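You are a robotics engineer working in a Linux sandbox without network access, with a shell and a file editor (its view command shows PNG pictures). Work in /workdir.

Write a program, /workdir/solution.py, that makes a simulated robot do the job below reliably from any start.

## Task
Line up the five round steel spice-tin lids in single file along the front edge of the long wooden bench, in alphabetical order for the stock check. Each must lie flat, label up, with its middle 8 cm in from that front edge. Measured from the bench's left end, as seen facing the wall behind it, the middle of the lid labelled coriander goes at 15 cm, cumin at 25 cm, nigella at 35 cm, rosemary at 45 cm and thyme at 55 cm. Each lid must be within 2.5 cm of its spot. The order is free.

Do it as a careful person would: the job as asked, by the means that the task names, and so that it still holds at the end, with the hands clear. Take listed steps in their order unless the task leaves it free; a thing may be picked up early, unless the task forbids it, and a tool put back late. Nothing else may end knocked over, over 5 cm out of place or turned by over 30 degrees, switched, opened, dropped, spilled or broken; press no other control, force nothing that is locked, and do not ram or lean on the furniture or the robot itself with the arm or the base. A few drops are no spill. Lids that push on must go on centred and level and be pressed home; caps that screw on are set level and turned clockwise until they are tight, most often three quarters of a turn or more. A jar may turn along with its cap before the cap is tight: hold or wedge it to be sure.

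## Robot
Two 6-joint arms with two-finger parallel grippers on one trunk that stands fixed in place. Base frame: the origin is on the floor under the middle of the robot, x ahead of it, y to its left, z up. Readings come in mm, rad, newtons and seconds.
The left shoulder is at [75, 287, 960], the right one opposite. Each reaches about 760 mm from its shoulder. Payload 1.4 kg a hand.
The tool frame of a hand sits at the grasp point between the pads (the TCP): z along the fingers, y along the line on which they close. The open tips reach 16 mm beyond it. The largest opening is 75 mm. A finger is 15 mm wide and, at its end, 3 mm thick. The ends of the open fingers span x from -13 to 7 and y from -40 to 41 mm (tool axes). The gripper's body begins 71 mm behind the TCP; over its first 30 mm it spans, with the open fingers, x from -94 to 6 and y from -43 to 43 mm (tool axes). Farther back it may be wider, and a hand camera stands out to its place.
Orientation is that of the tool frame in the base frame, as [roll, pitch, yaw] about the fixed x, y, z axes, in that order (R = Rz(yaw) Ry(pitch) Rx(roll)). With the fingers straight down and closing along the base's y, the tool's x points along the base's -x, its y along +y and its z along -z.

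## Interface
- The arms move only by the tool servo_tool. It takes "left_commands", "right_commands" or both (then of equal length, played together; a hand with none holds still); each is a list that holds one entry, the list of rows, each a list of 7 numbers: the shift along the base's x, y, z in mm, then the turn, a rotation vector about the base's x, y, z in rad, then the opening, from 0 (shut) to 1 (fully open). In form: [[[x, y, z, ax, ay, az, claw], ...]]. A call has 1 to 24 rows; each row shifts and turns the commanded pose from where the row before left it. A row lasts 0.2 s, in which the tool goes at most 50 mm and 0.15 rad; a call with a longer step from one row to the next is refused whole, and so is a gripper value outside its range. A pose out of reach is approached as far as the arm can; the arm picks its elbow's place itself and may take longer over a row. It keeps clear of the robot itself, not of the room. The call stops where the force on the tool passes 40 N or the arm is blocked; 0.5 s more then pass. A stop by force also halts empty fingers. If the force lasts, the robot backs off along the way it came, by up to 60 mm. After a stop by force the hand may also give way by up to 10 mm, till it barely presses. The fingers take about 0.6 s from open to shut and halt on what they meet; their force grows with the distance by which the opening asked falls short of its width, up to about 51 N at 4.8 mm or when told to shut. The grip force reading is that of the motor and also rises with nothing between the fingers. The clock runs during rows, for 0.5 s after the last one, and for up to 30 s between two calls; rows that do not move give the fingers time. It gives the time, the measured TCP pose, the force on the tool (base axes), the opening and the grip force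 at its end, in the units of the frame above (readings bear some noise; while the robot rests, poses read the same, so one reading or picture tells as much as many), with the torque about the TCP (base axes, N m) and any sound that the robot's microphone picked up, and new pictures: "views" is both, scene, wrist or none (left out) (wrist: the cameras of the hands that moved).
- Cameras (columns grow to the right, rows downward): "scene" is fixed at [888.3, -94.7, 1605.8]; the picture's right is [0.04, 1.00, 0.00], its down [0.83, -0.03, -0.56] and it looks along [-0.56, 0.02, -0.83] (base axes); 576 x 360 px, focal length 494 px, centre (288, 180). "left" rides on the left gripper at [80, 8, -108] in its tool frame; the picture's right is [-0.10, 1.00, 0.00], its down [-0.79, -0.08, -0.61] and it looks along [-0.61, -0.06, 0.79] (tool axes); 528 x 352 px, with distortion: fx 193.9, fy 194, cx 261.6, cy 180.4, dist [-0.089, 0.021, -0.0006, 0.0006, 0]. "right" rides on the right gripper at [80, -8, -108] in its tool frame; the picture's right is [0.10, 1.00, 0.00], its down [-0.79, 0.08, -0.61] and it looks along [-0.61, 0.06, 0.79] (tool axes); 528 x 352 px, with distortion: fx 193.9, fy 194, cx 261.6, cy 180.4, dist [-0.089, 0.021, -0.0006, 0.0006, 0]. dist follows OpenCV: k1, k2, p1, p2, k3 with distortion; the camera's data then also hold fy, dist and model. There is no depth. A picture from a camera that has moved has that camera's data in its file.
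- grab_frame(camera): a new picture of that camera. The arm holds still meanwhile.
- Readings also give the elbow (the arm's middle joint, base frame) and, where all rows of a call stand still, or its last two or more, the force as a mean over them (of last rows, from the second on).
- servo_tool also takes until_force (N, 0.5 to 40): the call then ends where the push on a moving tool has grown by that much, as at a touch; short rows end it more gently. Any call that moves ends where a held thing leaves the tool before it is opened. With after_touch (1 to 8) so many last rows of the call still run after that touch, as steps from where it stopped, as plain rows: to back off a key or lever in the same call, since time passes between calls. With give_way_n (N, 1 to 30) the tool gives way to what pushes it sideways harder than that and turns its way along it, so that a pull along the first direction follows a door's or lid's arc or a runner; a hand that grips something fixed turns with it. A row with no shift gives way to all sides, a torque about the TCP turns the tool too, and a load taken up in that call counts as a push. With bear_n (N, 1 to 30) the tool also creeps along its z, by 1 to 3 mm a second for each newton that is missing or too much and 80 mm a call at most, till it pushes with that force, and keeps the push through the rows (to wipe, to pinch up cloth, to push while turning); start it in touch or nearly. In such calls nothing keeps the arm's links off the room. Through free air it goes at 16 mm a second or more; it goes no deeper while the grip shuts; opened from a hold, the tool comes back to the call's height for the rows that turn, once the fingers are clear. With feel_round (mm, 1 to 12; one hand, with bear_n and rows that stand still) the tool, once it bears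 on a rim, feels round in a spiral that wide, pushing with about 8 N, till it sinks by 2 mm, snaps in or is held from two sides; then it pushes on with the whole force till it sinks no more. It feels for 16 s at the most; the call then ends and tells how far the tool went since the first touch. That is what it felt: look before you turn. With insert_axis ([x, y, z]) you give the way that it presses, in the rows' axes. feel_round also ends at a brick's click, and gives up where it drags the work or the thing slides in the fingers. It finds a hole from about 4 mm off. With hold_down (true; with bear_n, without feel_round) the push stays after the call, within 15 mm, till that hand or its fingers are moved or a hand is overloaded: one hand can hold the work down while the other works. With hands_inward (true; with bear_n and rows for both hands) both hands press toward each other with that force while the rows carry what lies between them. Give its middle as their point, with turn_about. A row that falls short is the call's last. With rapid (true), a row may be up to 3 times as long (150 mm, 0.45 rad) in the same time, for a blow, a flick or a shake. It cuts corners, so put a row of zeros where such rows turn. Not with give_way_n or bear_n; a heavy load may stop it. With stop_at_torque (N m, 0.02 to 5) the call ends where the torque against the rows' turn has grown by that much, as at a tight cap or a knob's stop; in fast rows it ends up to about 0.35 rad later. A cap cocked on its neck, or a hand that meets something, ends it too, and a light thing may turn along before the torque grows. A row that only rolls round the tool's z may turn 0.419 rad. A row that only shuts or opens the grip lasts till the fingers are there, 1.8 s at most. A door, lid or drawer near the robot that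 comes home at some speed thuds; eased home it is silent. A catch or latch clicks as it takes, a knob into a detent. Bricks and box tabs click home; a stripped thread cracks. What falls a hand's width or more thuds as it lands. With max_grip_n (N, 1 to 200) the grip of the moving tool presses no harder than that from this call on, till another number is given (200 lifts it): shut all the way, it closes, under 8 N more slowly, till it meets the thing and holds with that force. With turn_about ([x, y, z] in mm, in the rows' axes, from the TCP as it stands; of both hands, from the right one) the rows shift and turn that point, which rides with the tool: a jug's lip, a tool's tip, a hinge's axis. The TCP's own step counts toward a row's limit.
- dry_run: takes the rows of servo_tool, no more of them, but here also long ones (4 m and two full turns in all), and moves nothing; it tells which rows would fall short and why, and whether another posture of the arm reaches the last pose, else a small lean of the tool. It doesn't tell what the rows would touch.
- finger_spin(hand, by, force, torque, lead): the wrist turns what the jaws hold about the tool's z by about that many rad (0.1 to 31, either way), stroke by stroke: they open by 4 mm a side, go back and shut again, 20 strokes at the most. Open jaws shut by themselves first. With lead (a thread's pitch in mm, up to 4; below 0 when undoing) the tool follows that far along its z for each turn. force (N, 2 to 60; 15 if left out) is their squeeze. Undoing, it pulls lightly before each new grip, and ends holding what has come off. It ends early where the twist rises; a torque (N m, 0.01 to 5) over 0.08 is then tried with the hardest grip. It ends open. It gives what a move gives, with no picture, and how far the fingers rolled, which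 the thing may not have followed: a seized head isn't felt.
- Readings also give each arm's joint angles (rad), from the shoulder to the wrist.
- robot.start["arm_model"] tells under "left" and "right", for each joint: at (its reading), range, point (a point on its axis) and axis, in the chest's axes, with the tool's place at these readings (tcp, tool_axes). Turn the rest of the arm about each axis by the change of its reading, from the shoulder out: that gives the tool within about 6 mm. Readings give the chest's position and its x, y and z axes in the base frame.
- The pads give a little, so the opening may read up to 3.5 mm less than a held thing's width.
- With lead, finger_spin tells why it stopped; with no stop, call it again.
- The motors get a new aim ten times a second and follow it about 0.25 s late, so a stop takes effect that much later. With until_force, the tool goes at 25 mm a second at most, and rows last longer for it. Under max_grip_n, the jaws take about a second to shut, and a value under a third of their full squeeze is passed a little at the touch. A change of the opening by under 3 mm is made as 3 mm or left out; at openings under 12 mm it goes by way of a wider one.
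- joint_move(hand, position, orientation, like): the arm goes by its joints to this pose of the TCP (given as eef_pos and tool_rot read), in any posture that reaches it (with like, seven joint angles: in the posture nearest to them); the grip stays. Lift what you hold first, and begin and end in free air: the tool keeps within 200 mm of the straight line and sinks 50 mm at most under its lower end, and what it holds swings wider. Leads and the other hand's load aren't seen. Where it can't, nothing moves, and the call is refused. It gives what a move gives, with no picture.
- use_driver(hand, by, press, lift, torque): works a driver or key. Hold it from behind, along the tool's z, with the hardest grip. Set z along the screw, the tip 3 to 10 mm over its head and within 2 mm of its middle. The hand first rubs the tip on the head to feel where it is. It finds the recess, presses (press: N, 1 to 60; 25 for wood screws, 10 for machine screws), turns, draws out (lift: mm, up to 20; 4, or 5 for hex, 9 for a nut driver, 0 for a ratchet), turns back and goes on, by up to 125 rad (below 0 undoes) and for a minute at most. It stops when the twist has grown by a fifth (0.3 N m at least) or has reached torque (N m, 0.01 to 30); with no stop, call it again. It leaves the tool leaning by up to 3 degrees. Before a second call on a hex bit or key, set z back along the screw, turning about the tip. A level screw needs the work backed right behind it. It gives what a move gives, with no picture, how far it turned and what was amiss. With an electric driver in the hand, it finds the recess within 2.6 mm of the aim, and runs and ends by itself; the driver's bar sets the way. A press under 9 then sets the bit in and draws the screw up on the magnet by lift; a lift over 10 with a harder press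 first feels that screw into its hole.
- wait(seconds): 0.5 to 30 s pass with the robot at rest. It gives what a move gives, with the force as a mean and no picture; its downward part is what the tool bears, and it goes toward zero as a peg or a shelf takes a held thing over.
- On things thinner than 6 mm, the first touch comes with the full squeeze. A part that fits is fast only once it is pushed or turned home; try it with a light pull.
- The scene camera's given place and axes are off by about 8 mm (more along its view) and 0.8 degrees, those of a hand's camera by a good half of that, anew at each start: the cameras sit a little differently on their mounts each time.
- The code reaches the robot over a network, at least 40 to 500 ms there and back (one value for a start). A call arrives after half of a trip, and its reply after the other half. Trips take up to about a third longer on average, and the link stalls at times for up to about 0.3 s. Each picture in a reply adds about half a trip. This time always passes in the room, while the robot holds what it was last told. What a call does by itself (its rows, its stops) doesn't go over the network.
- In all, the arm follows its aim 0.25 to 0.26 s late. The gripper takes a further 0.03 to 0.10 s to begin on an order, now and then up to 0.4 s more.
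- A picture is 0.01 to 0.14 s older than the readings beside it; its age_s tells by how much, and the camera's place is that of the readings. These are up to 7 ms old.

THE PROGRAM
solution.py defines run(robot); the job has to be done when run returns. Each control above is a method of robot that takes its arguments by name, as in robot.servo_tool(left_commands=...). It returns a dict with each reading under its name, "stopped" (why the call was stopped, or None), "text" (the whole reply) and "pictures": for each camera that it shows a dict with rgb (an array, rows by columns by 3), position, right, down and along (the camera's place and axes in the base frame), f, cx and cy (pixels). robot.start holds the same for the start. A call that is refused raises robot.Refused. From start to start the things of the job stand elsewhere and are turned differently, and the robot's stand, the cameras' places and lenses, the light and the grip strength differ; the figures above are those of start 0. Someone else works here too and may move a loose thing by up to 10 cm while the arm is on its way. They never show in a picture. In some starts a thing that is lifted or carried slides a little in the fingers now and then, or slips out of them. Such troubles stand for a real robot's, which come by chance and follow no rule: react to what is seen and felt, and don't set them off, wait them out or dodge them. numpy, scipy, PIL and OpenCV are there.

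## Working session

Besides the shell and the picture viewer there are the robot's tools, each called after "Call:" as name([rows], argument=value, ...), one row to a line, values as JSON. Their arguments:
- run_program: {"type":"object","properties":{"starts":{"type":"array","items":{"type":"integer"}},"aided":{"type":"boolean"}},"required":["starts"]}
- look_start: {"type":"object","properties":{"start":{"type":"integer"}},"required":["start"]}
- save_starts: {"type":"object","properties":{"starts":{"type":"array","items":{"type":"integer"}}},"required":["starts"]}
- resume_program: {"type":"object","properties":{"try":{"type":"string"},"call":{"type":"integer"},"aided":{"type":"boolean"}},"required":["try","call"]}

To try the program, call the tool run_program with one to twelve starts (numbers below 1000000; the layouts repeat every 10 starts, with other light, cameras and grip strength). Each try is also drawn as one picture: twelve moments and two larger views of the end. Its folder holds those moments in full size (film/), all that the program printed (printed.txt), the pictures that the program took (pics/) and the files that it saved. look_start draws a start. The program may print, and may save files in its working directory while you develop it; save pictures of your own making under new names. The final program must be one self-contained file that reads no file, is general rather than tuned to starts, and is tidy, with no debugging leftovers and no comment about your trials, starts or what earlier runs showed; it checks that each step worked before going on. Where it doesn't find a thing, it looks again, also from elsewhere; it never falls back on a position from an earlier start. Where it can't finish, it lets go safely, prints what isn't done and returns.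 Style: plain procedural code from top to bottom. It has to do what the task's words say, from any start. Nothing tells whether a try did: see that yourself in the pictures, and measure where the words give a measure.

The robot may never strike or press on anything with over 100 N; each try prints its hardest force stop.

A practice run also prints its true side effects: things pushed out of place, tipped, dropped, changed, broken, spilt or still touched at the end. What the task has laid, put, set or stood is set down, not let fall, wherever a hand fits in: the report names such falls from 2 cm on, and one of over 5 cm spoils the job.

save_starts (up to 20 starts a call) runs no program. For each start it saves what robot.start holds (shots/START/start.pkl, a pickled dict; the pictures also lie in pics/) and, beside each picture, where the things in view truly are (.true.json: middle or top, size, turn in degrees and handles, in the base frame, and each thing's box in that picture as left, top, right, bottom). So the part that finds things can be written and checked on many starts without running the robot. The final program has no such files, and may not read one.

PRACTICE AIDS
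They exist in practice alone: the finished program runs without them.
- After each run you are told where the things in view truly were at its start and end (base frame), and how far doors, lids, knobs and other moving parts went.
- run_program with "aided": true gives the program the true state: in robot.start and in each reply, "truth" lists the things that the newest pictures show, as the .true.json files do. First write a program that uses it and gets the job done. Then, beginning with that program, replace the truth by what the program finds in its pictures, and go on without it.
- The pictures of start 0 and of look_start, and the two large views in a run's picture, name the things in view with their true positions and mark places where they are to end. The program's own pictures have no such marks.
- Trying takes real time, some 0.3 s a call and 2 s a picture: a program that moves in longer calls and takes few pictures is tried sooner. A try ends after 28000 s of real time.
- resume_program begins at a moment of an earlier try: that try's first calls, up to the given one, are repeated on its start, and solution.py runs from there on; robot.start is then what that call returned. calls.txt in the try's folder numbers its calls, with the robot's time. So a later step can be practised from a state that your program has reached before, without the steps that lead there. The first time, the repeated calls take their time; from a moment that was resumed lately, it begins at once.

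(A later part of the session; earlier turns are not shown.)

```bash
    """Shift and turn the cameras, each within its slack, till lids look round and linked ones agree."""
    def misses(x):
        parts = [x]
        for view, change in zip(views, x[1:].reshape(-1, 6)):
            pos, axes, pivot, shift_slack, turn_slack = view["prior"]
            spin = turn(change[3:] * turn_slack)
            view["pos"], view["axes"] = pivot + spin @ (pos - pivot) + change[:3] * shift_slack, spin @ axes
            parts += [rim_misses(view, lid, top + x[0] * top_slack + LID_HEIGHT) / 0.6 for lid in view["lids"]]
        return np.concatenate(parts + [(a["xy"] - b["xy"]) / (0.6 + 0.3 / a["sharpness"]) for a, b in links])

    x = least_squares(misses, np.zeros(1 + 6 * len(views)), loss="soft_l1", f_scale=1.5, max_nfev=40).x
    misses(x)
    return top + x[0] * top_slack


def link_lids(seen, known, reach):
    """Pair lids with known ones: the largest set that one small shift and turn brings together."""
    pairs = [(a, b) for a in seen for b in known if norm(a["xy"] - b["xy"]) < reach]
    best = sorted(pairs, key=lambda pair: norm(pair[0]["xy"] - pair[1]["xy"]))[:1]
    for (a, b), (c, d) in itertools.combinations(pairs, 2):
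        if a is not c and b is not d:
            spin = turn([0, 0, angle_of(d["xy"] - b["xy"]) - angle_of(c["xy"] - a["xy"])])[:2, :2]
            agreed = [(e, f) for e, f in pairs
                      if norm(spin @ (e["xy"] - a["xy"]) + b["xy"] - f["xy"]) < 5 + 0.04 * norm(e["xy"] - a["xy"])]
            if spin[0, 0] > 0.97 and len(agreed) > len(best):
                best = agreed
    return best


def scene_view(world, picture):
    view = make_view(picture)
    view["pos"], view["axes"] = world["scene"]["pos"], world["scene"]["axes"]
    find_lids(view, world["top"])
    return view


def read_pose(world, hand):
    roll, pitch, yaw = world["reply"][hand["name"] + "_tool_rot"]
    axes = turn([0, 0, yaw]) @ turn([0, pitch, 0]) @ turn([roll, 0, 0])
    return np.array(world["reply"][hand["name"] + "_eef_pos"], float) + axes @ TIP, axes


def find_fingertips(hand, view, tip, axes):
    """Where the open fingertips' middle lies in the camera's axes, from all of this hand's pictures."""
    if "tip_windows" not in hand:
        ends = [tip + axes[:, 1] * side * TIP_SPAN / 2 for side in (-1, 1)]
        hand["tip_windows"] = np.round([project(view, end[:2], end[2]) for end in ends]).astype(int) - 26
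        hand["tip_scores"] = np.zeros((2, 53, 53))
    across = direction(angle_of(hand["tip_windows"][1] - hand["tip_windows"][0]))
    frame = np.array([across, [-across[1], across[0]]])
    pixels = []
    for side, (x, y), total in zip((1, -1), hand["tip_windows"], hand["tip_scores"]):
        wedge = np.zeros((28 * 8, 41 * 8), np.float32)
        cv2.fillPoly(wedge, [np.round((WEDGE * [side, 1] @ frame + [20.5, 8.5]) * 8 - 0.5).astype(np.int32)], 1)
        wedge = cv2.GaussianBlur(cv2.resize(wedge, (41, 28), interpolation=cv2.INTER_AREA), (0, 0), 0.7)
        band = cv2.dilate((np.abs(wedge - 0.5) < 0.4).astype(np.float32), np.ones((5, 5)))
        score = cv2.matchTemplate(np.log(view["red"][y - 8:y + 72, x - 20:x + 73] + 10), -wedge,
                                  cv2.TM_CCOEFF_NORMED, mask=band)
        total += np.clip(np.nan_to_num(score, posinf=0), 0, 1) ** 4
        row, column = np.array(np.unravel_index(np.argmax(total[1:-1, 1:-1]), (51, 51))) + 1
        fine = [0.5 * (a - c) / (a - 2 * b + c - 1e-9)
                for a, b, c in (total[row, column - 1:column + 2], total[row - 1:row + 2, column])]
        pixels.append([x + column + fine[0], y + row + fine[1]])
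    first, second = np.array(pixels)
    outline = np.vstack([GRIPPER, GRIPPER[::-1] * [-1, 1]]) @ frame * norm(second - first) / 2 + (first + second) / 2
    cv2.fillPoly(view["open"], [np.round(outline).astype(np.int32)], 0)
    lines = sight_lines(view, pixels)
    depths = np.linalg.lstsq(lines.T * [-1, 1], view["axes"].T @ axes[:, 1] * TIP_SPAN, rcond=None)[0]
    return depths @ lines / 2


def hand_view(world, hand):
    """Take a hand picture, fit it to the map and learn from it how far the hand's readings are off."""
    picture = world["robot"].grab_frame(camera=hand["name"])["pictures"][hand["name"]]
    view = make_view(picture)
    tip, axes = read_pose(world, hand)
    view["hand"] = {"hand": hand, "tip": tip, "axes": axes, "mount": axes.T @ view["axes"],
                    "tip_in_camera": find_fingertips(hand, view, tip, axes)}
    view["axes"] = axes @ hand["twist"] @ view["hand"]["mount"]
    view["pos"] = tip + hand["shift"] - view["axes"] @ view["hand"]["tip_in_camera"]
    slack = (4.0, 0.012) if hand["known"] else (12.0, 0.07)
    view["prior"] = (view["pos"], view["axes"], tip + hand["shift"], *slack)
    for reach in ((15,) if hand["known"] else (70, 15)):
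        find_lids(view, world["top"])
        if not hand["known"]:
            fit_views([view], [], world["top"])
        view["links"] = link_lids(view["lids"], world["lids"], reach)
        fit_views([view], view["links"], world["top"])
    hand["known"] = hand["known"] or len(view["links"]) >= 2
    learn_errors(view)
    return view


def learn_errors(view):
    taken = view["hand"]
    taken["hand"]["shift"] = view["pos"] + view["axes"] @ taken["tip_in_camera"] - taken["tip"]
    taken["hand"]["twist"] = taken["axes"].T @ view["axes"] @ taken["mount"].T


# ---------------------------------------------------------------- finding the bench

def front_edge(view, top, behind):
    """The front edge as (a point, the unit vector into the bench), sought before x = behind."""
    xs, ys = np.arange(150, behind, 2.0), np.arange(-600, 700, 4.0)
    pale, seen = sample(view, "pale", grid(xs, ys), top)
    red, _ = sample(view, "red", grid(xs, ys), top)
    seen = cv2.erode(seen.astype(np.uint8), np.ones((9, 1)))
    fall = -gaussian_filter1d(pale, 1.5, axis=0, order=1) * seen
    votes = np.clip(fall, 0, 0.03)
    slopes = np.arange(-0.5, 0.5, 0.005)
    table = [cv2.warpAffine(votes, np.array([[1, 0, 0], [2 * slope, 1, slope * ys[0] / 2]]), votes.shape[::-1],
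                            flags=cv2.WARP_INVERSE_MAP | cv2.INTER_LINEAR).sum(1) for slope in slopes]
    i, j = np.unravel_index(np.argmax(table), np.shape(table))
    line = np.array([slopes[i], xs[j]])
    near = np.abs(xs[:, None] - np.polyval(line, ys)) < 7
    found = (fall * near).sum(0) > 0.05
    if found.sum() < 30:
        return None
    floor = np.median(pale[np.roll(near, -8, axis=0) & found])
    rise = np.maximum(gaussian_filter1d(red * (1 - np.exp(pale - floor)), 1.0, axis=0, order=1), 0) * near
    edge = xs @ rise ** 2 / ((rise ** 2).sum(0) + 1e-9)
    for allowed in (8, 4, 2.5):
        use = found & (np.abs(edge - np.polyval(line, ys)) < allowed)
        if use.sum() < 25:
            return None
        line = np.polyfit(ys[use], edge[use], 1)
    return np.array([line[1], 0.0]), direction(-np.arctan(line[0]))


def left_end(view, top, origin, frame, start):
    """How far left of the origin the wood ends: the first sharp step across the grain after start."""
    lefts = np.arange(start, start + 1000, 1.5)
    points = origin + grid(np.arange(8, 240, 3.0), lefts) @ frame
    red, seen = sample(view, "red", points, top)
    pale, _ = sample(view, "pale", points, top)
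    if not seen.any():
        return None
    after_wood = np.roll(gaussian_filter1d(pale, 2, axis=1), 8, axis=1) < np.percentile(pale[seen], 25) + 0.16
    usable = after_wood & (cv2.erode(seen.astype(np.uint8), np.ones((1, 13))) > 0)
    for lid in view["lids"]:
        usable &= norm(points - lid["xy"]) > LID_RADIUS + 12
    steps = [np.ma.median(np.ma.array(gaussian_filter1d(layer, 1.5, axis=1, order=1), mask=~usable), axis=0).filled(0)
             for layer in (np.log(np.maximum(red, 0) + 10), 2 * pale)]
    strength = np.hypot(*steps) * (usable.sum(0) >= 18)
    for k in range(8, len(lefts) - 4):
        if strength[k] > 0.03 and strength[k] == strength[k - 4:k + 5].max():
            return lefts[k]
    return None


def on_bench(world, along, inset):
    """The place that far from the bench's left end and in from its front edge."""
    return world["corner"] + np.array([inset, -along]) @ world["frame"]


# ---------------------------------------------------------------- moving

def tool_axes(heading, tilt):
    """Fingers closing level, leaning forward from straight down by tilt, facing heading."""
    return turn([0, 0, heading]) @ turn([0, -tilt, 0]) @ np.diag([-1.0, 1.0, -1.0])


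def stance(world, xy, height, heading, tilt):
    """A pose of the fingertips, at a height over the bench."""
    return np.append(xy, world["top"] + height), tool_axes(heading, tilt)


def motor_pose(hand, pose):
    """What the readings say when the hand really is in this pose."""
    return pose[0] - hand["shift"], pose[1] @ hand["twist"].T


def tip_of(world, hand):
    return read_pose(world, hand)[0] + hand["shift"]


def bearing(hand, xy):
    return angle_of(xy[:2] - hand["base"][:2])


def reaches(hand, pose):
    tip, axes = motor_pose(hand, pose)
    wrist = tip + axes @ (WRIST - TIP)
    outward = direction(bearing(hand, wrist))
    link = np.array([axes[:2, 2] @ outward, axes[2, 2]])
    arm = np.array([norm((wrist - hand["base"])[:2]) - SHOULDER_OFFSET, wrist[2] - hand["base"][2]])
    return norm(arm - WRIST_LINK * link / norm(link)) < ARM_LENGTH


def least_tilt(world, hand, xy, height, heading, least):
    """The smallest tilt from least on with which the hand gets there, or None."""
    for tilt in np.arange(least, MOST_TILT, 0.01):
        if reaches(hand, stance(world, xy, height, heading, tilt)):
            return tilt
    return None


def send(world, hand, rows):
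    for first in range(0, len(rows), 24):
        part = [[float(value) for value in row] + [hand["opening"]] for row in rows[first:first + 24]]
        world["reply"] = world["robot"].servo_tool(**{hand["name"] + "_commands": [part]}, max_grip_n=GRIP_FORCE)
        if world["reply"]["stopped"]:
            return False
    return True


def move(world, hand, poses, step=35.0):
    """Go through these poses, reckoned from where the hand is read to be. False if it was stopped."""
    tip, axes = read_pose(world, hand)
    rows = []
    for pose in poses:
        next_tip, next_axes = motor_pose(hand, pose)
        shift = (next_tip - next_axes @ TIP) - (tip - axes @ TIP)
        spin = turn_vector(next_axes @ axes.T)
        count = int(max(norm(shift) / step, norm(spin) / 0.12)) + 1
        rows += [np.append(shift, spin) / count] * count
        tip, axes = next_tip, next_axes
    return send(world, hand, rows + [np.zeros(6)])


def settle(world, hand, pose, allowed, tries):
    """Work off the joints' friction till the tips are within allowed (ahead, sideways, up) of the pose."""
    sideways = pose[1][:, 1]
    frame = np.array([np.cross(sideways, [0, 0, 1]), sideways, [0, 0, 1]])
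    for _ in range(tries):
        if np.all(np.abs(frame @ (tip_of(world, hand) - pose[0])) < allowed):
            break
        if not move(world, hand, [pose], 8.0):
            return False
    return True


def set_fingers(world, hand, opening):
    hand["opening"] = opening
    send(world, hand, [np.zeros(6)] * 3)


def holds_lid(world, hand):
    return 2 * LID_RADIUS - 12 < world["reply"][hand["name"] + "_gripper_width"] < 2 * LID_RADIUS + 5


def swing(world, hand, end, last_radius):
    """Poses that take the drawn-in hand round its own base, well over the bench, to a bearing."""
    start = bearing(hand, tip_of(world, hand))
    count = int(abs(end - start) / 0.4) + 2
    return [stance(world, hand["base"][:2] + radius * direction(angle), 150, angle, (radius - 250) / 250)
            for angle, radius in zip(np.linspace(start, end, count), np.linspace(290, last_radius, count))]


def go_out(world, hand, pose):
    for other in world["hands"]:
        if other is not hand:
            park(world, other)
    way = swing(world, hand, bearing(hand, pose[0]), 320)[1:] if hand["parked"] else []
    hand["parked"] = False
    return move(world, hand, way + [pose])


def park(world, hand):
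    """Draw the hand in and turn it aside, out of the scene camera's way and the other arm's."""
    for _ in range(3):
        if hand["parked"]:
            return
        tip, axes = read_pose(world, hand)
        tip, axes = tip + hand["shift"], axes @ hand["twist"]
        way = swing(world, hand, 0.8 * np.sign(hand["base"][1]), 250)
        if tip[2] < world["top"] + 50:
            back = -12 * np.append(direction(bearing(hand, tip)), 0)
            way = [(tip + back + [0, 0, 30], axes), (tip + 3 * back + [0, 0, 65], axes)] + way
        hand["parked"] = move(world, hand, way) and norm(tip_of(world, hand) - way[-1][0]) < 40


# ---------------------------------------------------------------- keeping track of the lids

def note_lids(world, view):
    """Bring the list of lids up to date with a picture, and add up what their labels seem to say."""
    world["looks"] += 1
    for lid in view["lids"]:
        known = min(world["lids"], key=lambda known: norm(known["xy"] - lid["xy"]), default=None)
        if known is None or norm(known["xy"] - lid["xy"]) > 30:
            if lid["sharpness"] < 0.2:
                continue
            known = {"evidence": np.zeros(len(NAMES)), "weight": 0.0, "moves": 0, "xy": lid["xy"]}
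            world["lids"].append(known)
        if lid["sharpness"] > 0.2:
            known["xy"] = lid["xy"]
        known["seen"] = world["looks"]
        if "hand" in view and lid["sharpness"] > 0.28 and lid["matches"].max() > 0.85:
            fit = -np.log(1.01 - np.clip(lid["matches"], 0, 1) ** 2)
            known["evidence"] += fit - fit.max()
    world["lids"] = [lid for lid in world["lids"]
                     if lid["seen"] == world["looks"] or not is_bare(view, lid["xy"], world["top"])]
    world["lids"] = sorted(world["lids"], key=lambda lid: -lid["seen"])[:len(NAMES)]


def name_lids(world):
    """Give each lid a different name, and note by how much that beats any other name for it."""
    lids = world["lids"]
    ways = sorted(itertools.permutations(range(len(NAMES)), len(lids)),
                  key=lambda way: -sum(lid["evidence"][word] for lid, word in zip(lids, way)))
    for k, lid in enumerate(lids):
        rival = next(way for way in ways if way[k] != ways[0][k])
        lid["name"] = NAMES[ways[0][k]]
        lid["lead"] = sum(one["evidence"][a] - one["evidence"][b] for one, a, b in zip(lids, ways[0], rival))


def nearer_hand(world, xy):
    return min(world["hands"], key=lambda hand: norm(hand["base"][:2] - xy))


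def look_from(world, hand, xy, height, heading, tilt):
    """A hand picture with the fingertips there, or as near to there as the arm gets."""
    while least_tilt(world, hand, xy, height, heading, tilt) is None:
        xy = xy - 20 * direction(bearing(hand, xy))
    go_out(world, hand, stance(world, xy, height, heading, least_tilt(world, hand, xy, height, heading, tilt)))
    return hand_view(world, hand)


def look_at(world, xy, slant=0.0):
    hand = nearer_hand(world, xy)
    heading = bearing(hand, xy) + slant
    note_lids(world, look_from(world, hand, xy - 30 * direction(heading), 75, heading, 0.25))


def survey(world):
    """Find and name all lids, with closer looks where the scene camera leaves doubt."""
    for hand in world["hands"]:
        park(world, hand)
    note_lids(world, scene_view(world, world["robot"].grab_frame(camera="scene")["pictures"]["scene"]))
    for along, height in itertools.product((550, 750, 350, 150), (110, 160)):
        if len(world["lids"]) < len(NAMES):
            xy = on_bench(world, along, 110)
            note_lids(world, look_from(world, nearer_hand(world, xy), xy, height, angle_of(world["frame"][0]), 0.25))
    for slant in (0.0, 0.0, 0.0, 0.4, -0.4, 0.4, -0.4, 0.0):
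        name_lids(world)
        doubtful = [lid for lid in world["lids"] if lid["lead"] < SURE]
        if doubtful:
            look_at(world, max(doubtful, key=lambda lid: lid["evidence"].min())["xy"], slant)
    name_lids(world)


# ---------------------------------------------------------------- taking bearings

def first_scene(world):
    """Find lids in the scene picture, and the bench's height from their size."""
    hand_height = min(read_pose(world, hand)[0][2] for hand in world["hands"])
    picture = world["reply"]["pictures"]["scene"]
    for drop in (150, 50, 280, 150, 400):
        view = make_view(picture)
        view["prior"] = (view["pos"], view["axes"], view["pos"], 8.0, 0.01)
        find_lids(view, hand_height - drop)
        if len(view["lids"]) >= 2:
            world["top"] = fit_views([view], [], hand_height - drop, 100.0)
            find_lids(view, world["top"])
            return view
        picture = world["robot"].grab_frame(camera="scene")["pictures"]["scene"]
    return None


def take_bearings(world):
    """Set up the map: the bench's height, front edge and left end, and both hands' errors."""
    scene = world["scene"] = first_scene(world)
    if scene is None:
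        return False
    world["lids"] = scene["lids"]
    places = np.array([lid["xy"] for lid in scene["lids"]])
    before = np.median(places[:, 0]) - 90
    views = []
    for hand, y in zip(world["hands"][::-1], (np.clip(places[:, 1].min() + 100, -400, -120),
                                             np.clip(places[:, 1].max() - 30, 120, 400))):
        views.append(look_from(world, hand, np.array([before, y]), 110, 0.0, 0.35))
    world["top"] = fit_views([scene] + views, views[0]["links"] + views[1]["links"], world["top"], 30.0)
    world["lids"] = []
    for view in views:
        learn_errors(view)
    for view in [scene] + views:
        find_lids(view, world["top"])
        note_lids(world, view)
    return find_corner(world, scene, views[1])


def find_corner(world, scene, view):
    """Find the front edge, and look along the bench with the left hand till two pictures agree on its end."""
    left = world["hands"][0]
    places = np.array([lid["xy"] for lid in scene["lids"]])
    edge = front_edge(scene, world["top"], places[:, 0].max())
    for back in (150, 200, 100):
        if edge is None:
            xy = np.array([places[:, 0].min() - back, 150.0])
            edge = front_edge(look_from(world, left, xy, 120, -1.2, 0.15), world["top"], places[:, 0].max())
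    if edge is None:
        return False
    origin, inward = edge
    frame = world["frame"] = np.array([inward, [-inward[1], inward[0]]])
    start = np.median((places - origin) @ frame[1])
    ends = [end for end in [left_end(scene, world["top"], origin, frame, start)] if end is not None]
    for shift in (0, 120, 240, 60, 180, None):
        end = left_end(view, world["top"], origin, frame, start)
        if end is not None and any(-8 < other - end < 25 for other in ends):
            world["corner"] = origin + end * frame[1]
            return True
        ends += [] if end is None else [end]
        if shift is not None:
            aside = np.clip(ends[-1] - 220 + shift / 4 if ends else start + 150 + shift, 100, 600)
            view = look_from(world, left, origin + np.array([100, aside]) @ frame, 110, angle_of(inward), 0.25)
    return False


# ---------------------------------------------------------------- planning a move

def spot_of(world, lid):
    return on_bench(world, SPOTS[lid["name"]], INSET)


def miss_of(world, lid):
    return norm(lid["xy"] - spot_of(world, lid))


def best_grip(world, hand, xy, others, prefer=0.0):
    """(cost, heading, tilt) of the best way to have the fingers round a lid there, or None."""
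    ways = []
    for slant in np.radians(np.arange(-60, 61, 10)):
        heading = bearing(hand, xy) + slant
        tilt = least_tilt(world, hand, xy, GRIP_HEIGHT, heading, LEAST_TILT)
        if tilt is not None:
            frame = np.array([direction(heading), direction(heading + np.pi / 2)])
            room = gap(xy + grid([-25.0, -10.0, 0.0, 12.0], [-43.0, 43.0]) @ frame, others) - LID_RADIUS
            cost = 20 * abs(slant - prefer) + 100 * (tilt - LEAST_TILT) + 6 * max(10 - room, 0)
            ways.append((cost, heading, tilt))
    return min(ways, default=None)


def best_route(world, hand, start, end, others, tilt):
    """(cost, waypoints, height) of a way for the held lid: low and round the others, else over them."""
    routes = [(60.0, [end], 36.0)]
    vias = [on_bench(world, along, inset) for along in range(75, 800, 25) for inset in range(60, 200, 20)]
    for via in [(start + end) / 2] + vias:
        detour = norm(via - start) + norm(end - via) - norm(end - start)
        if detour < 150 and reaches(hand, stance(world, via, 20, bearing(hand, via), tilt)):
            room = gap(np.vstack([np.linspace(start, via, 30), np.linspace(via, end, 30)]), others)
            if room > 76:
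                routes.append((0.1 * detour + max(88 - room, 0), [via, end], 19.0))
    return min(routes, key=lambda route: route[0])


def plan_carry(world, lid, end):
    """The best way for either hand to carry the lid to that place, or None."""
    others = [other["xy"] for other in world["lids"] if other is not lid]
    plans = []
    for hand in world["hands"]:
        pick = best_grip(world, hand, lid["xy"], others, (0.0, 0.0, 0.35, -0.35)[lid.get("fails", 0) % 4])
        put = best_grip(world, hand, end, others)
        if pick and put and gap(end, others) > 74:
            tilt = max(pick[2], put[2])
            cost, route, height = best_route(world, hand, lid["xy"], end, others, tilt)
            plans.append({"cost": pick[0] + put[0] + cost + 0.01 * norm(lid["xy"] - hand["base"][:2]),
                          "lid": lid, "hand": hand, "tilt": tilt, "headings": (pick[1], put[1]),
                          "route": route, "height": height})
    return min(plans, key=lambda plan: plan["cost"], default=None)


def plan_move(world, waiting):
    """Take a lid to its spot; failing that, to a place on the row that frees a spot or suits the other hand."""
    plans = [plan for plan in (plan_carry(world, lid, spot_of(world, lid)) for lid in waiting) if plan]
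    if not plans:
        for lid, along in itertools.product(waiting, range(100, 800, 50)):
            spare, spot = on_bench(world, along, INSET), spot_of(world, lid)
            wanted = [spot_of(world, other) for other in waiting if other is not lid]
            others = [other["xy"] for other in world["lids"] if other is not lid]
            onward = [max(a[0], b[0]) for a, b in ((best_grip(world, hand, spare, others), best_grip(world, hand, spot, []))
                                                   for hand in world["hands"]) if a and b]
            helps = gap(spot, others) > 74 or gap(lid["xy"], wanted) <= 74 < gap(spare, wanted)
            plan = plan_carry(world, lid, spare) if onward and helps and gap(spare, others) > 85 else None
            if plan:
                plan["cost"] += min(onward)
                plans.append(plan)
    return min(plans, key=lambda plan: plan["cost"] + 30 * plan["lid"].get("fails", 0), default=None)


# ---------------------------------------------------------------- carrying a lid

def line_up(world, hand, lid, heading, tilt):
    """Come down before the lid by sight till the open fingers are in line with it."""
    ahead, sideways = direction(heading), direction(heading + np.pi / 2)
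    planned = lid["xy"]
    if not go_out(world, hand, stance(world, planned - 42 * ahead, 62, heading, tilt)):
        return False
    for look in range(6):
        note_lids(world, hand_view(world, hand))
        if lid["seen"] != world["looks"] or norm(lid["xy"] - planned) > 15:
            return False
        if look > 0 and abs((tip_of(world, hand)[:2] - lid["xy"]) @ sideways) < 1.3 + 0.3 * look:
            return True
        hover = stance(world, lid["xy"] - 26 * ahead, 25, heading, tilt)
        if not (move(world, hand, [hover], 12.0) and settle(world, hand, hover, (4, 0.8, 4), 5)):
            return False
    return False


def pick_up(world, hand, lid, heading, tilt):
    if not line_up(world, hand, lid, heading, tilt):
        return False
    grip = stance(world, lid["xy"] - 2 * direction(heading), GRIP_HEIGHT, heading, tilt)
    if not (move(world, hand, [grip], 7.0) and settle(world, hand, grip, (4, 2.5, 1.5), 3)):
        return False
    set_fingers(world, hand, 0.0)
    return holds_lid(world, hand)


def set_down(world, hand, pose):
    """Lower the held lid until it is at the pose's height or the bench stops it, and let go."""
    for _ in range(4):
        before = tip_of(world, hand)[2]
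        if before < pose[0][2] + 1.5 or not move(world, hand, [pose], 6.0):
            break
        after = tip_of(world, hand)[2]
        if before - after < 1 and after < pose[0][2] + 8:
            break
    set_fingers(world, hand, 1.0)


def carry(world, plan):
    """Pick the lid up, take it along its route and set it down. False if a step didn't work."""
    lid, hand, tilt, height = plan["lid"], plan["hand"], plan["tilt"], plan["height"]
    first, last = plan["headings"]
    if not pick_up(world, hand, lid, first, tilt):
        set_fingers(world, hand, 1.0)
        return False
    gripped = tip_of(world, hand)
    offset = (lid["xy"] - gripped[:2]) @ direction(first)
    lifted = stance(world, gripped[:2], height, first, tilt)
    route = [stance(world, xy - offset * direction(heading), height, heading, tilt)
             for xy, heading in zip(plan["route"], np.linspace(first, last, len(plan["route"]) + 1)[1:])]
    arrived = (move(world, hand, [lifted], 8.0) and settle(world, hand, lifted, (9, 9, 4), 2) and holds_lid(world, hand)
               and move(world, hand, route, 18.0) and settle(world, hand, route[-1], (3, 2, 9), 3))
    arrived = arrived and holds_lid(world, hand)
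    tip, axes = route[-1] if arrived else (tip_of(world, hand), read_pose(world, hand)[1] @ hand["twist"])
    if holds_lid(world, hand):
        set_down(world, hand, (np.append(tip[:2], gripped[2] - 3), axes))
    else:
        set_fingers(world, hand, 1.0)
    lid["xy"] = tip_of(world, hand)[:2] + offset * direction(last)
    return arrived


# ---------------------------------------------------------------- the job

def misplaced(world):
    return [lid for lid in world["lids"] if miss_of(world, lid) > (WELL_PLACED if lid["moves"] < 3 else ACCEPTABLE)]


def line_up_lids(world):
    """Move lids till the row is right. Gives what isn't done, or None."""
    if not take_bearings(world):
        return "the lids and the bench's corner were not found; nothing was moved"
    proofread = False
    for _ in range(MAX_ROUNDS):
        survey(world)
        waiting = [lid for lid in misplaced(world) if lid["lead"] > SURE / 4]
        if waiting:
            plan = plan_move(world, waiting)
            if plan is None:
                break
            done = carry(world, plan)
            plan["lid"]["moves"] += done
            plan["lid"]["fails"] = 0 if done else plan["lid"].get("fails", 0) + 1
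        elif proofread:
            break
        else:
            for along in (200, 350, 500):
                look_at(world, on_bench(world, along, INSET))
            proofread = True
    else:
        survey(world)
    placed = [lid["name"] for lid in world["lids"] if miss_of(world, lid) < ACCEPTABLE and lid["lead"] > SURE / 4]
    missing = [name for name in NAMES if name not in placed]
    return "not at their spots: " + ", ".join(missing) if missing else None


def run(robot):
    chest = np.array(robot.start["chest position"], float)
    hands = [{"name": name, "base": chest + np.array(robot.start["arm_model"][name]["point"][0]) * [1, 1, 0],
              "shift": np.zeros(3), "twist": np.eye(3), "known": False, "opening": 1.0, "parked": False}
             for name in ("left", "right")]
    world = {"robot": robot, "reply": robot.start, "hands": hands, "lids": [], "looks": 0}
    try:
        undone = line_up_lids(world)
    except robot.Refused as refusal:
        undone = f"the robot refused a call ({refusal})"
    if "top" in world:
        for hand in hands:
            park(world, hand)
    print("Not done: " + undone if undone else "Done: all five lids lie at their spots.")
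E
cat > dev/debug_tail.py <<'E'


import pickle as _pk, time as _time
np.set_printoptions(precision=1, suppress=True, linewidth=200)
_log = open("debug.txt", "w"); _views = []; _W = {}
def _p(*a): print(*a, file=_log, flush=True)
def _wrap(name, after):
    f = globals()[name]
    def g(*a, **k):
        r = f(*a, **k); after(r, *a, **k); return r
    globals()[name] = g
def _t(w): return "%5.1f" % w["reply"]["time"]
def _a_move(r, w, h, poses, *a):
    n = h["name"]; p = poses[-1]; s = p[1][:, 1]; F = np.array([np.cross(s, [0, 0, 1]), s, [0, 0, 1]])
    _p(_t(w), "   move", n[0], len(poses), p[0] - [0, 0, w["top"]], "err", F @ (tip_of(w, h) - p[0]), "F", w["reply"][n + "_force"], "w", w["reply"][n + "_gripper_width"], w["reply"]["stopped"] or "")
def _a_fing(r, w, h, o): _p(_t(w), "   fingers", o, w["reply"][h["name"] + "_gripper_width"], w["reply"][h["name"] + "_grasp_force"], "tip", tip_of(w, h) - [0, 0, w["top"]], w["reply"]["stopped"] or "")
def _desc(v): return " ".join("%s(%.0f,%.0f|%.2f %.2f %.2f)" % (NAMES[np.argmax(l["matches"])][:3], *l["xy"], l["sharpness"], l["matches"].max(), np.sort(l["matches"])[-2]) for l in v["lids"])
def _a_hv(v, w, h):
    _p(_t(w), "  view", h["name"][0], "links", len(v["links"]), "shift", h["shift"], "twist", np.degrees(turn_vector(h["twist"])), "tipcam", v["hand"]["tip_in_camera"], _desc(v))
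    _views.append({k: x for k, x in v.items() if k in ("pos", "axes", "focal", "middle", "dist", "lids")} | {"top": w["top"], "grey": v["grey"].astype(np.float16), "t": w["reply"]["time"]})
def _a_sv(v, w, p): _p(_t(w), "  scene", _desc(v))
def _a_survey(r, w): _p(_t(w), "SURVEY", " ".join("%s(%.0f,%.0f miss %.0f lead %.1f)" % (l["name"][:3], *l["xy"], miss_of(w, l), l["lead"]) for l in w["lids"]))
def _a_plan(p, w, waiting): _p(_t(w), "PLAN", p and (p["lid"]["name"], p["hand"]["name"], round(p["cost"]), np.degrees([p["tilt"], *p["headings"]]), np.array(p["route"]).ravel(), p["height"]))
def _a_carry(r, w, p): _p(_t(w), "CARRY", p["lid"]["name"], r)
def _a_bear(r, w): _p(_t(w), "BEARINGS", r, "top", w.get("top"), "corner", w.get("corner"), "angle", np.degrees(angle_of(w["frame"][0])))
for _n, _f in dict(move=_a_move, set_fingers=_a_fing, hand_view=_a_hv, scene_view=_a_sv, survey=_a_survey, plan_move=_a_plan, carry=_a_carry, take_bearings=_a_bear,
                   left_end=lambda r, *a: _p("  left_end", r), first_scene=lambda v, w: _p("first", w.get("top"), v and _desc(v))).items(): _wrap(_n, _f)
_run = run
def run(robot):
    try: _run(robot)
    finally: _pk.dump(_views, open("views.pkl", "wb"))
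E
cat > dev/build.py <<'E'
import sys,pickle,cv2,numpy as np
T=pickle.load(open('/workdir/dev/TT.pkl','rb'));S=" .:-=+*#%@";L=['PRINTS = {']
for n in sorted(T):
    im=cv2.GaussianBlur(T[n].astype(np.float32),(0,0),.8)
    u=(np.arange(48)-23.5)*3.2+103.5;v=(np.arange(17)-8)*3.2+103.5
    w=1-cv2.remap(im,*[a.astype(np.float32) for a in np.meshgrid(u,v)],cv2.INTER_LINEAR)
    w=np.clip(np.round((w-.015)/(w.max()-.015)*9),0,9).astype(int)
    L.append(f'    "{n}": [');L+=['        "'+''.join(S[c] for c in r)+'",' for r in w];L.append('    ],')
L.append('}')
src=open('/workdir/dev/main.py').read().replace('#WORDS#','\n'.join(L))
open('/workdir/dev/sol.py','w').write(src)
open('/workdir/solution.py','w').write(src+(open('/workdir/dev/debug_tail.py').read() if 'debug' in sys.argv else ''))
E
python3 dev/build.py debug; cat > dev/scene1.py <<'E'
import sys; sys.path.insert(0,'/workdir/dev')
from common import load,truth,json
from sol import *
np.set_printoptions(precision=1,suppress=True,linewidth=200)
def bench(s):
    t=json.load(open(f'/workdir/shots/{s%10}/pics/000_scene.true.json'))
    b=[x for x in t['things'] if x['name']=='long bench'][0]['top'];return b[0]-130,b[1]+830
if __name__=='__main__':
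  for s in range(int(sys.argv[1]),int(sys.argv[2])):
    st=load(s);T=truth(s%10);w={'reply':st,'hands':[{'name':'left'},{'name':'right'}]}
    v=first_scene(w);P=np.array([l['xy'] for l in v['lids']])
    names=[min(T,key=lambda n:norm(T[n][:2]-p)) for p in P];Q=np.array([T[n][:2] for n in names])
    o,inw=front_edge(v,w['top'],P[:,0].max());fr=np.array([inw,[-inw[1],inw[0]]]);e=left_end(v,w['top'],o,fr,np.median((P-o)@fr[1]))
    x,y=bench(s);rel=(P-o)@fr.T-(Q-[x,0]);sc=np.sqrt(np.sum((P-P.mean(0))**2)/np.sum((Q-Q.mean(0))**2))
    print(s,len(P),'top %.0f scale %.3f'%(w['top'],sc),'inset err',rel[:,0].mean().round(1),'ang %.2f'%np.degrees(angle_of(inw)),'end err',None if e is None else round(e-y-rel[:,1].mean(),1),'read ok',sum(NAMES[np.argmax(l['matches'])]==n for l,n in zip(v['lids'],names)),'min ncc %.2f share %.2f'%(min(l['matches'].max() for l in v['lids']),min(l['share'] for l in v['lids'])))
E
time python3 dev/scene1.py 0 20
```

```text
0 5 top 829 scale 1.004 inset err 3.7 ang -0.25 end err 4.4 read ok 5 min ncc 0.75 share 1.00
1 5 top 820 scale 0.991 inset err -0.1 ang -1.86 end err -11.3 read ok 5 min ncc 0.89 share 1.00
2 5 top 820 scale 1.002 inset err 5.7 ang -0.58 end err 1.7 read ok 5 min ncc 0.76 share 1.00
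3 5 top 806 scale 0.983 inset err 0.5 ang -0.17 end err -7.6 read ok 5 min ncc 0.83 share 0.94
4 5 top 816 scale 0.992 inset err 0.4 ang -0.71 end err -11.1 read ok 5 min ncc 0.86 share 0.92
5 5 top 793 scale 0.971 inset err -0.7 ang 0.32 end err -4.9 read ok 5 min ncc 0.91 share 1.00
6 5 top 812 scale 0.994 inset err 1.0 ang -0.90 end err -8.7 read ok 5 min ncc 0.72 share 0.88
7 5 top 811 scale 1.002 inset err -0.3 ang 0.11 end err 2.2 read ok 4 min ncc 0.77 share 1.00
8 5 top 813 scale 0.993 inset err 1.3 ang -0.05 end err -4.4 read ok 5 min ncc 0.87 share 1.00
9 5 top 821 scale 1.005 inset err 3.4 ang -0.05 end err -1.3 read ok 5 min ncc 0.72 share 1.00
10 5 top 814 scale 1.000 inset err 5.6 ang 0.56 end err 6.9 read ok 5 min ncc 0.70 share 1.00
11 5 top 807 scale 1.008 inset err 2.3 ang 0.71 end err 3.6 read ok 4 min ncc 0.74 share 1.00
12 5 top 808 scale 1.008 inset err 2.8 ang 0.76 end err 1.3 read ok 4 min ncc 0.73 share 1.00
13 5 top 809 scale 0.989 inset err -0.3 ang 0.66 end err None read ok 5 min ncc 0.83 share 0.94
14 5 top 825 scale 0.985 inset err 1.0 ang 0.23 end err -3.4 read ok 5 min ncc 0.90 share 0.90
15 5 top 806 scale 0.999 inset err 1.8 ang 0.50 end err -5.4 read ok 5 min ncc 0.72 share 0.88
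16 5 top 811 scale 0.994 inset err 0.7 ang -0.54 end err -10.1 read ok 5 min ncc 0.78 share 1.00
17 4 top 833 scale 1.002 inset err 5.8 ang -0.81 end err -1.3 read ok 4 min ncc 0.73 share 1.00
18 5 top 816 scale 0.984 inset err 0.5 ang -0.33 end err -18.5 read ok 5 min ncc 0.86 share 1.00
19 5 top 810 scale 0.988 inset err -0.6 ang 0.49 end err None read ok 5 min ncc 0.83 share 0.98
real	0m51.243s
user	1m20.908s
sys	0m2.834s
```

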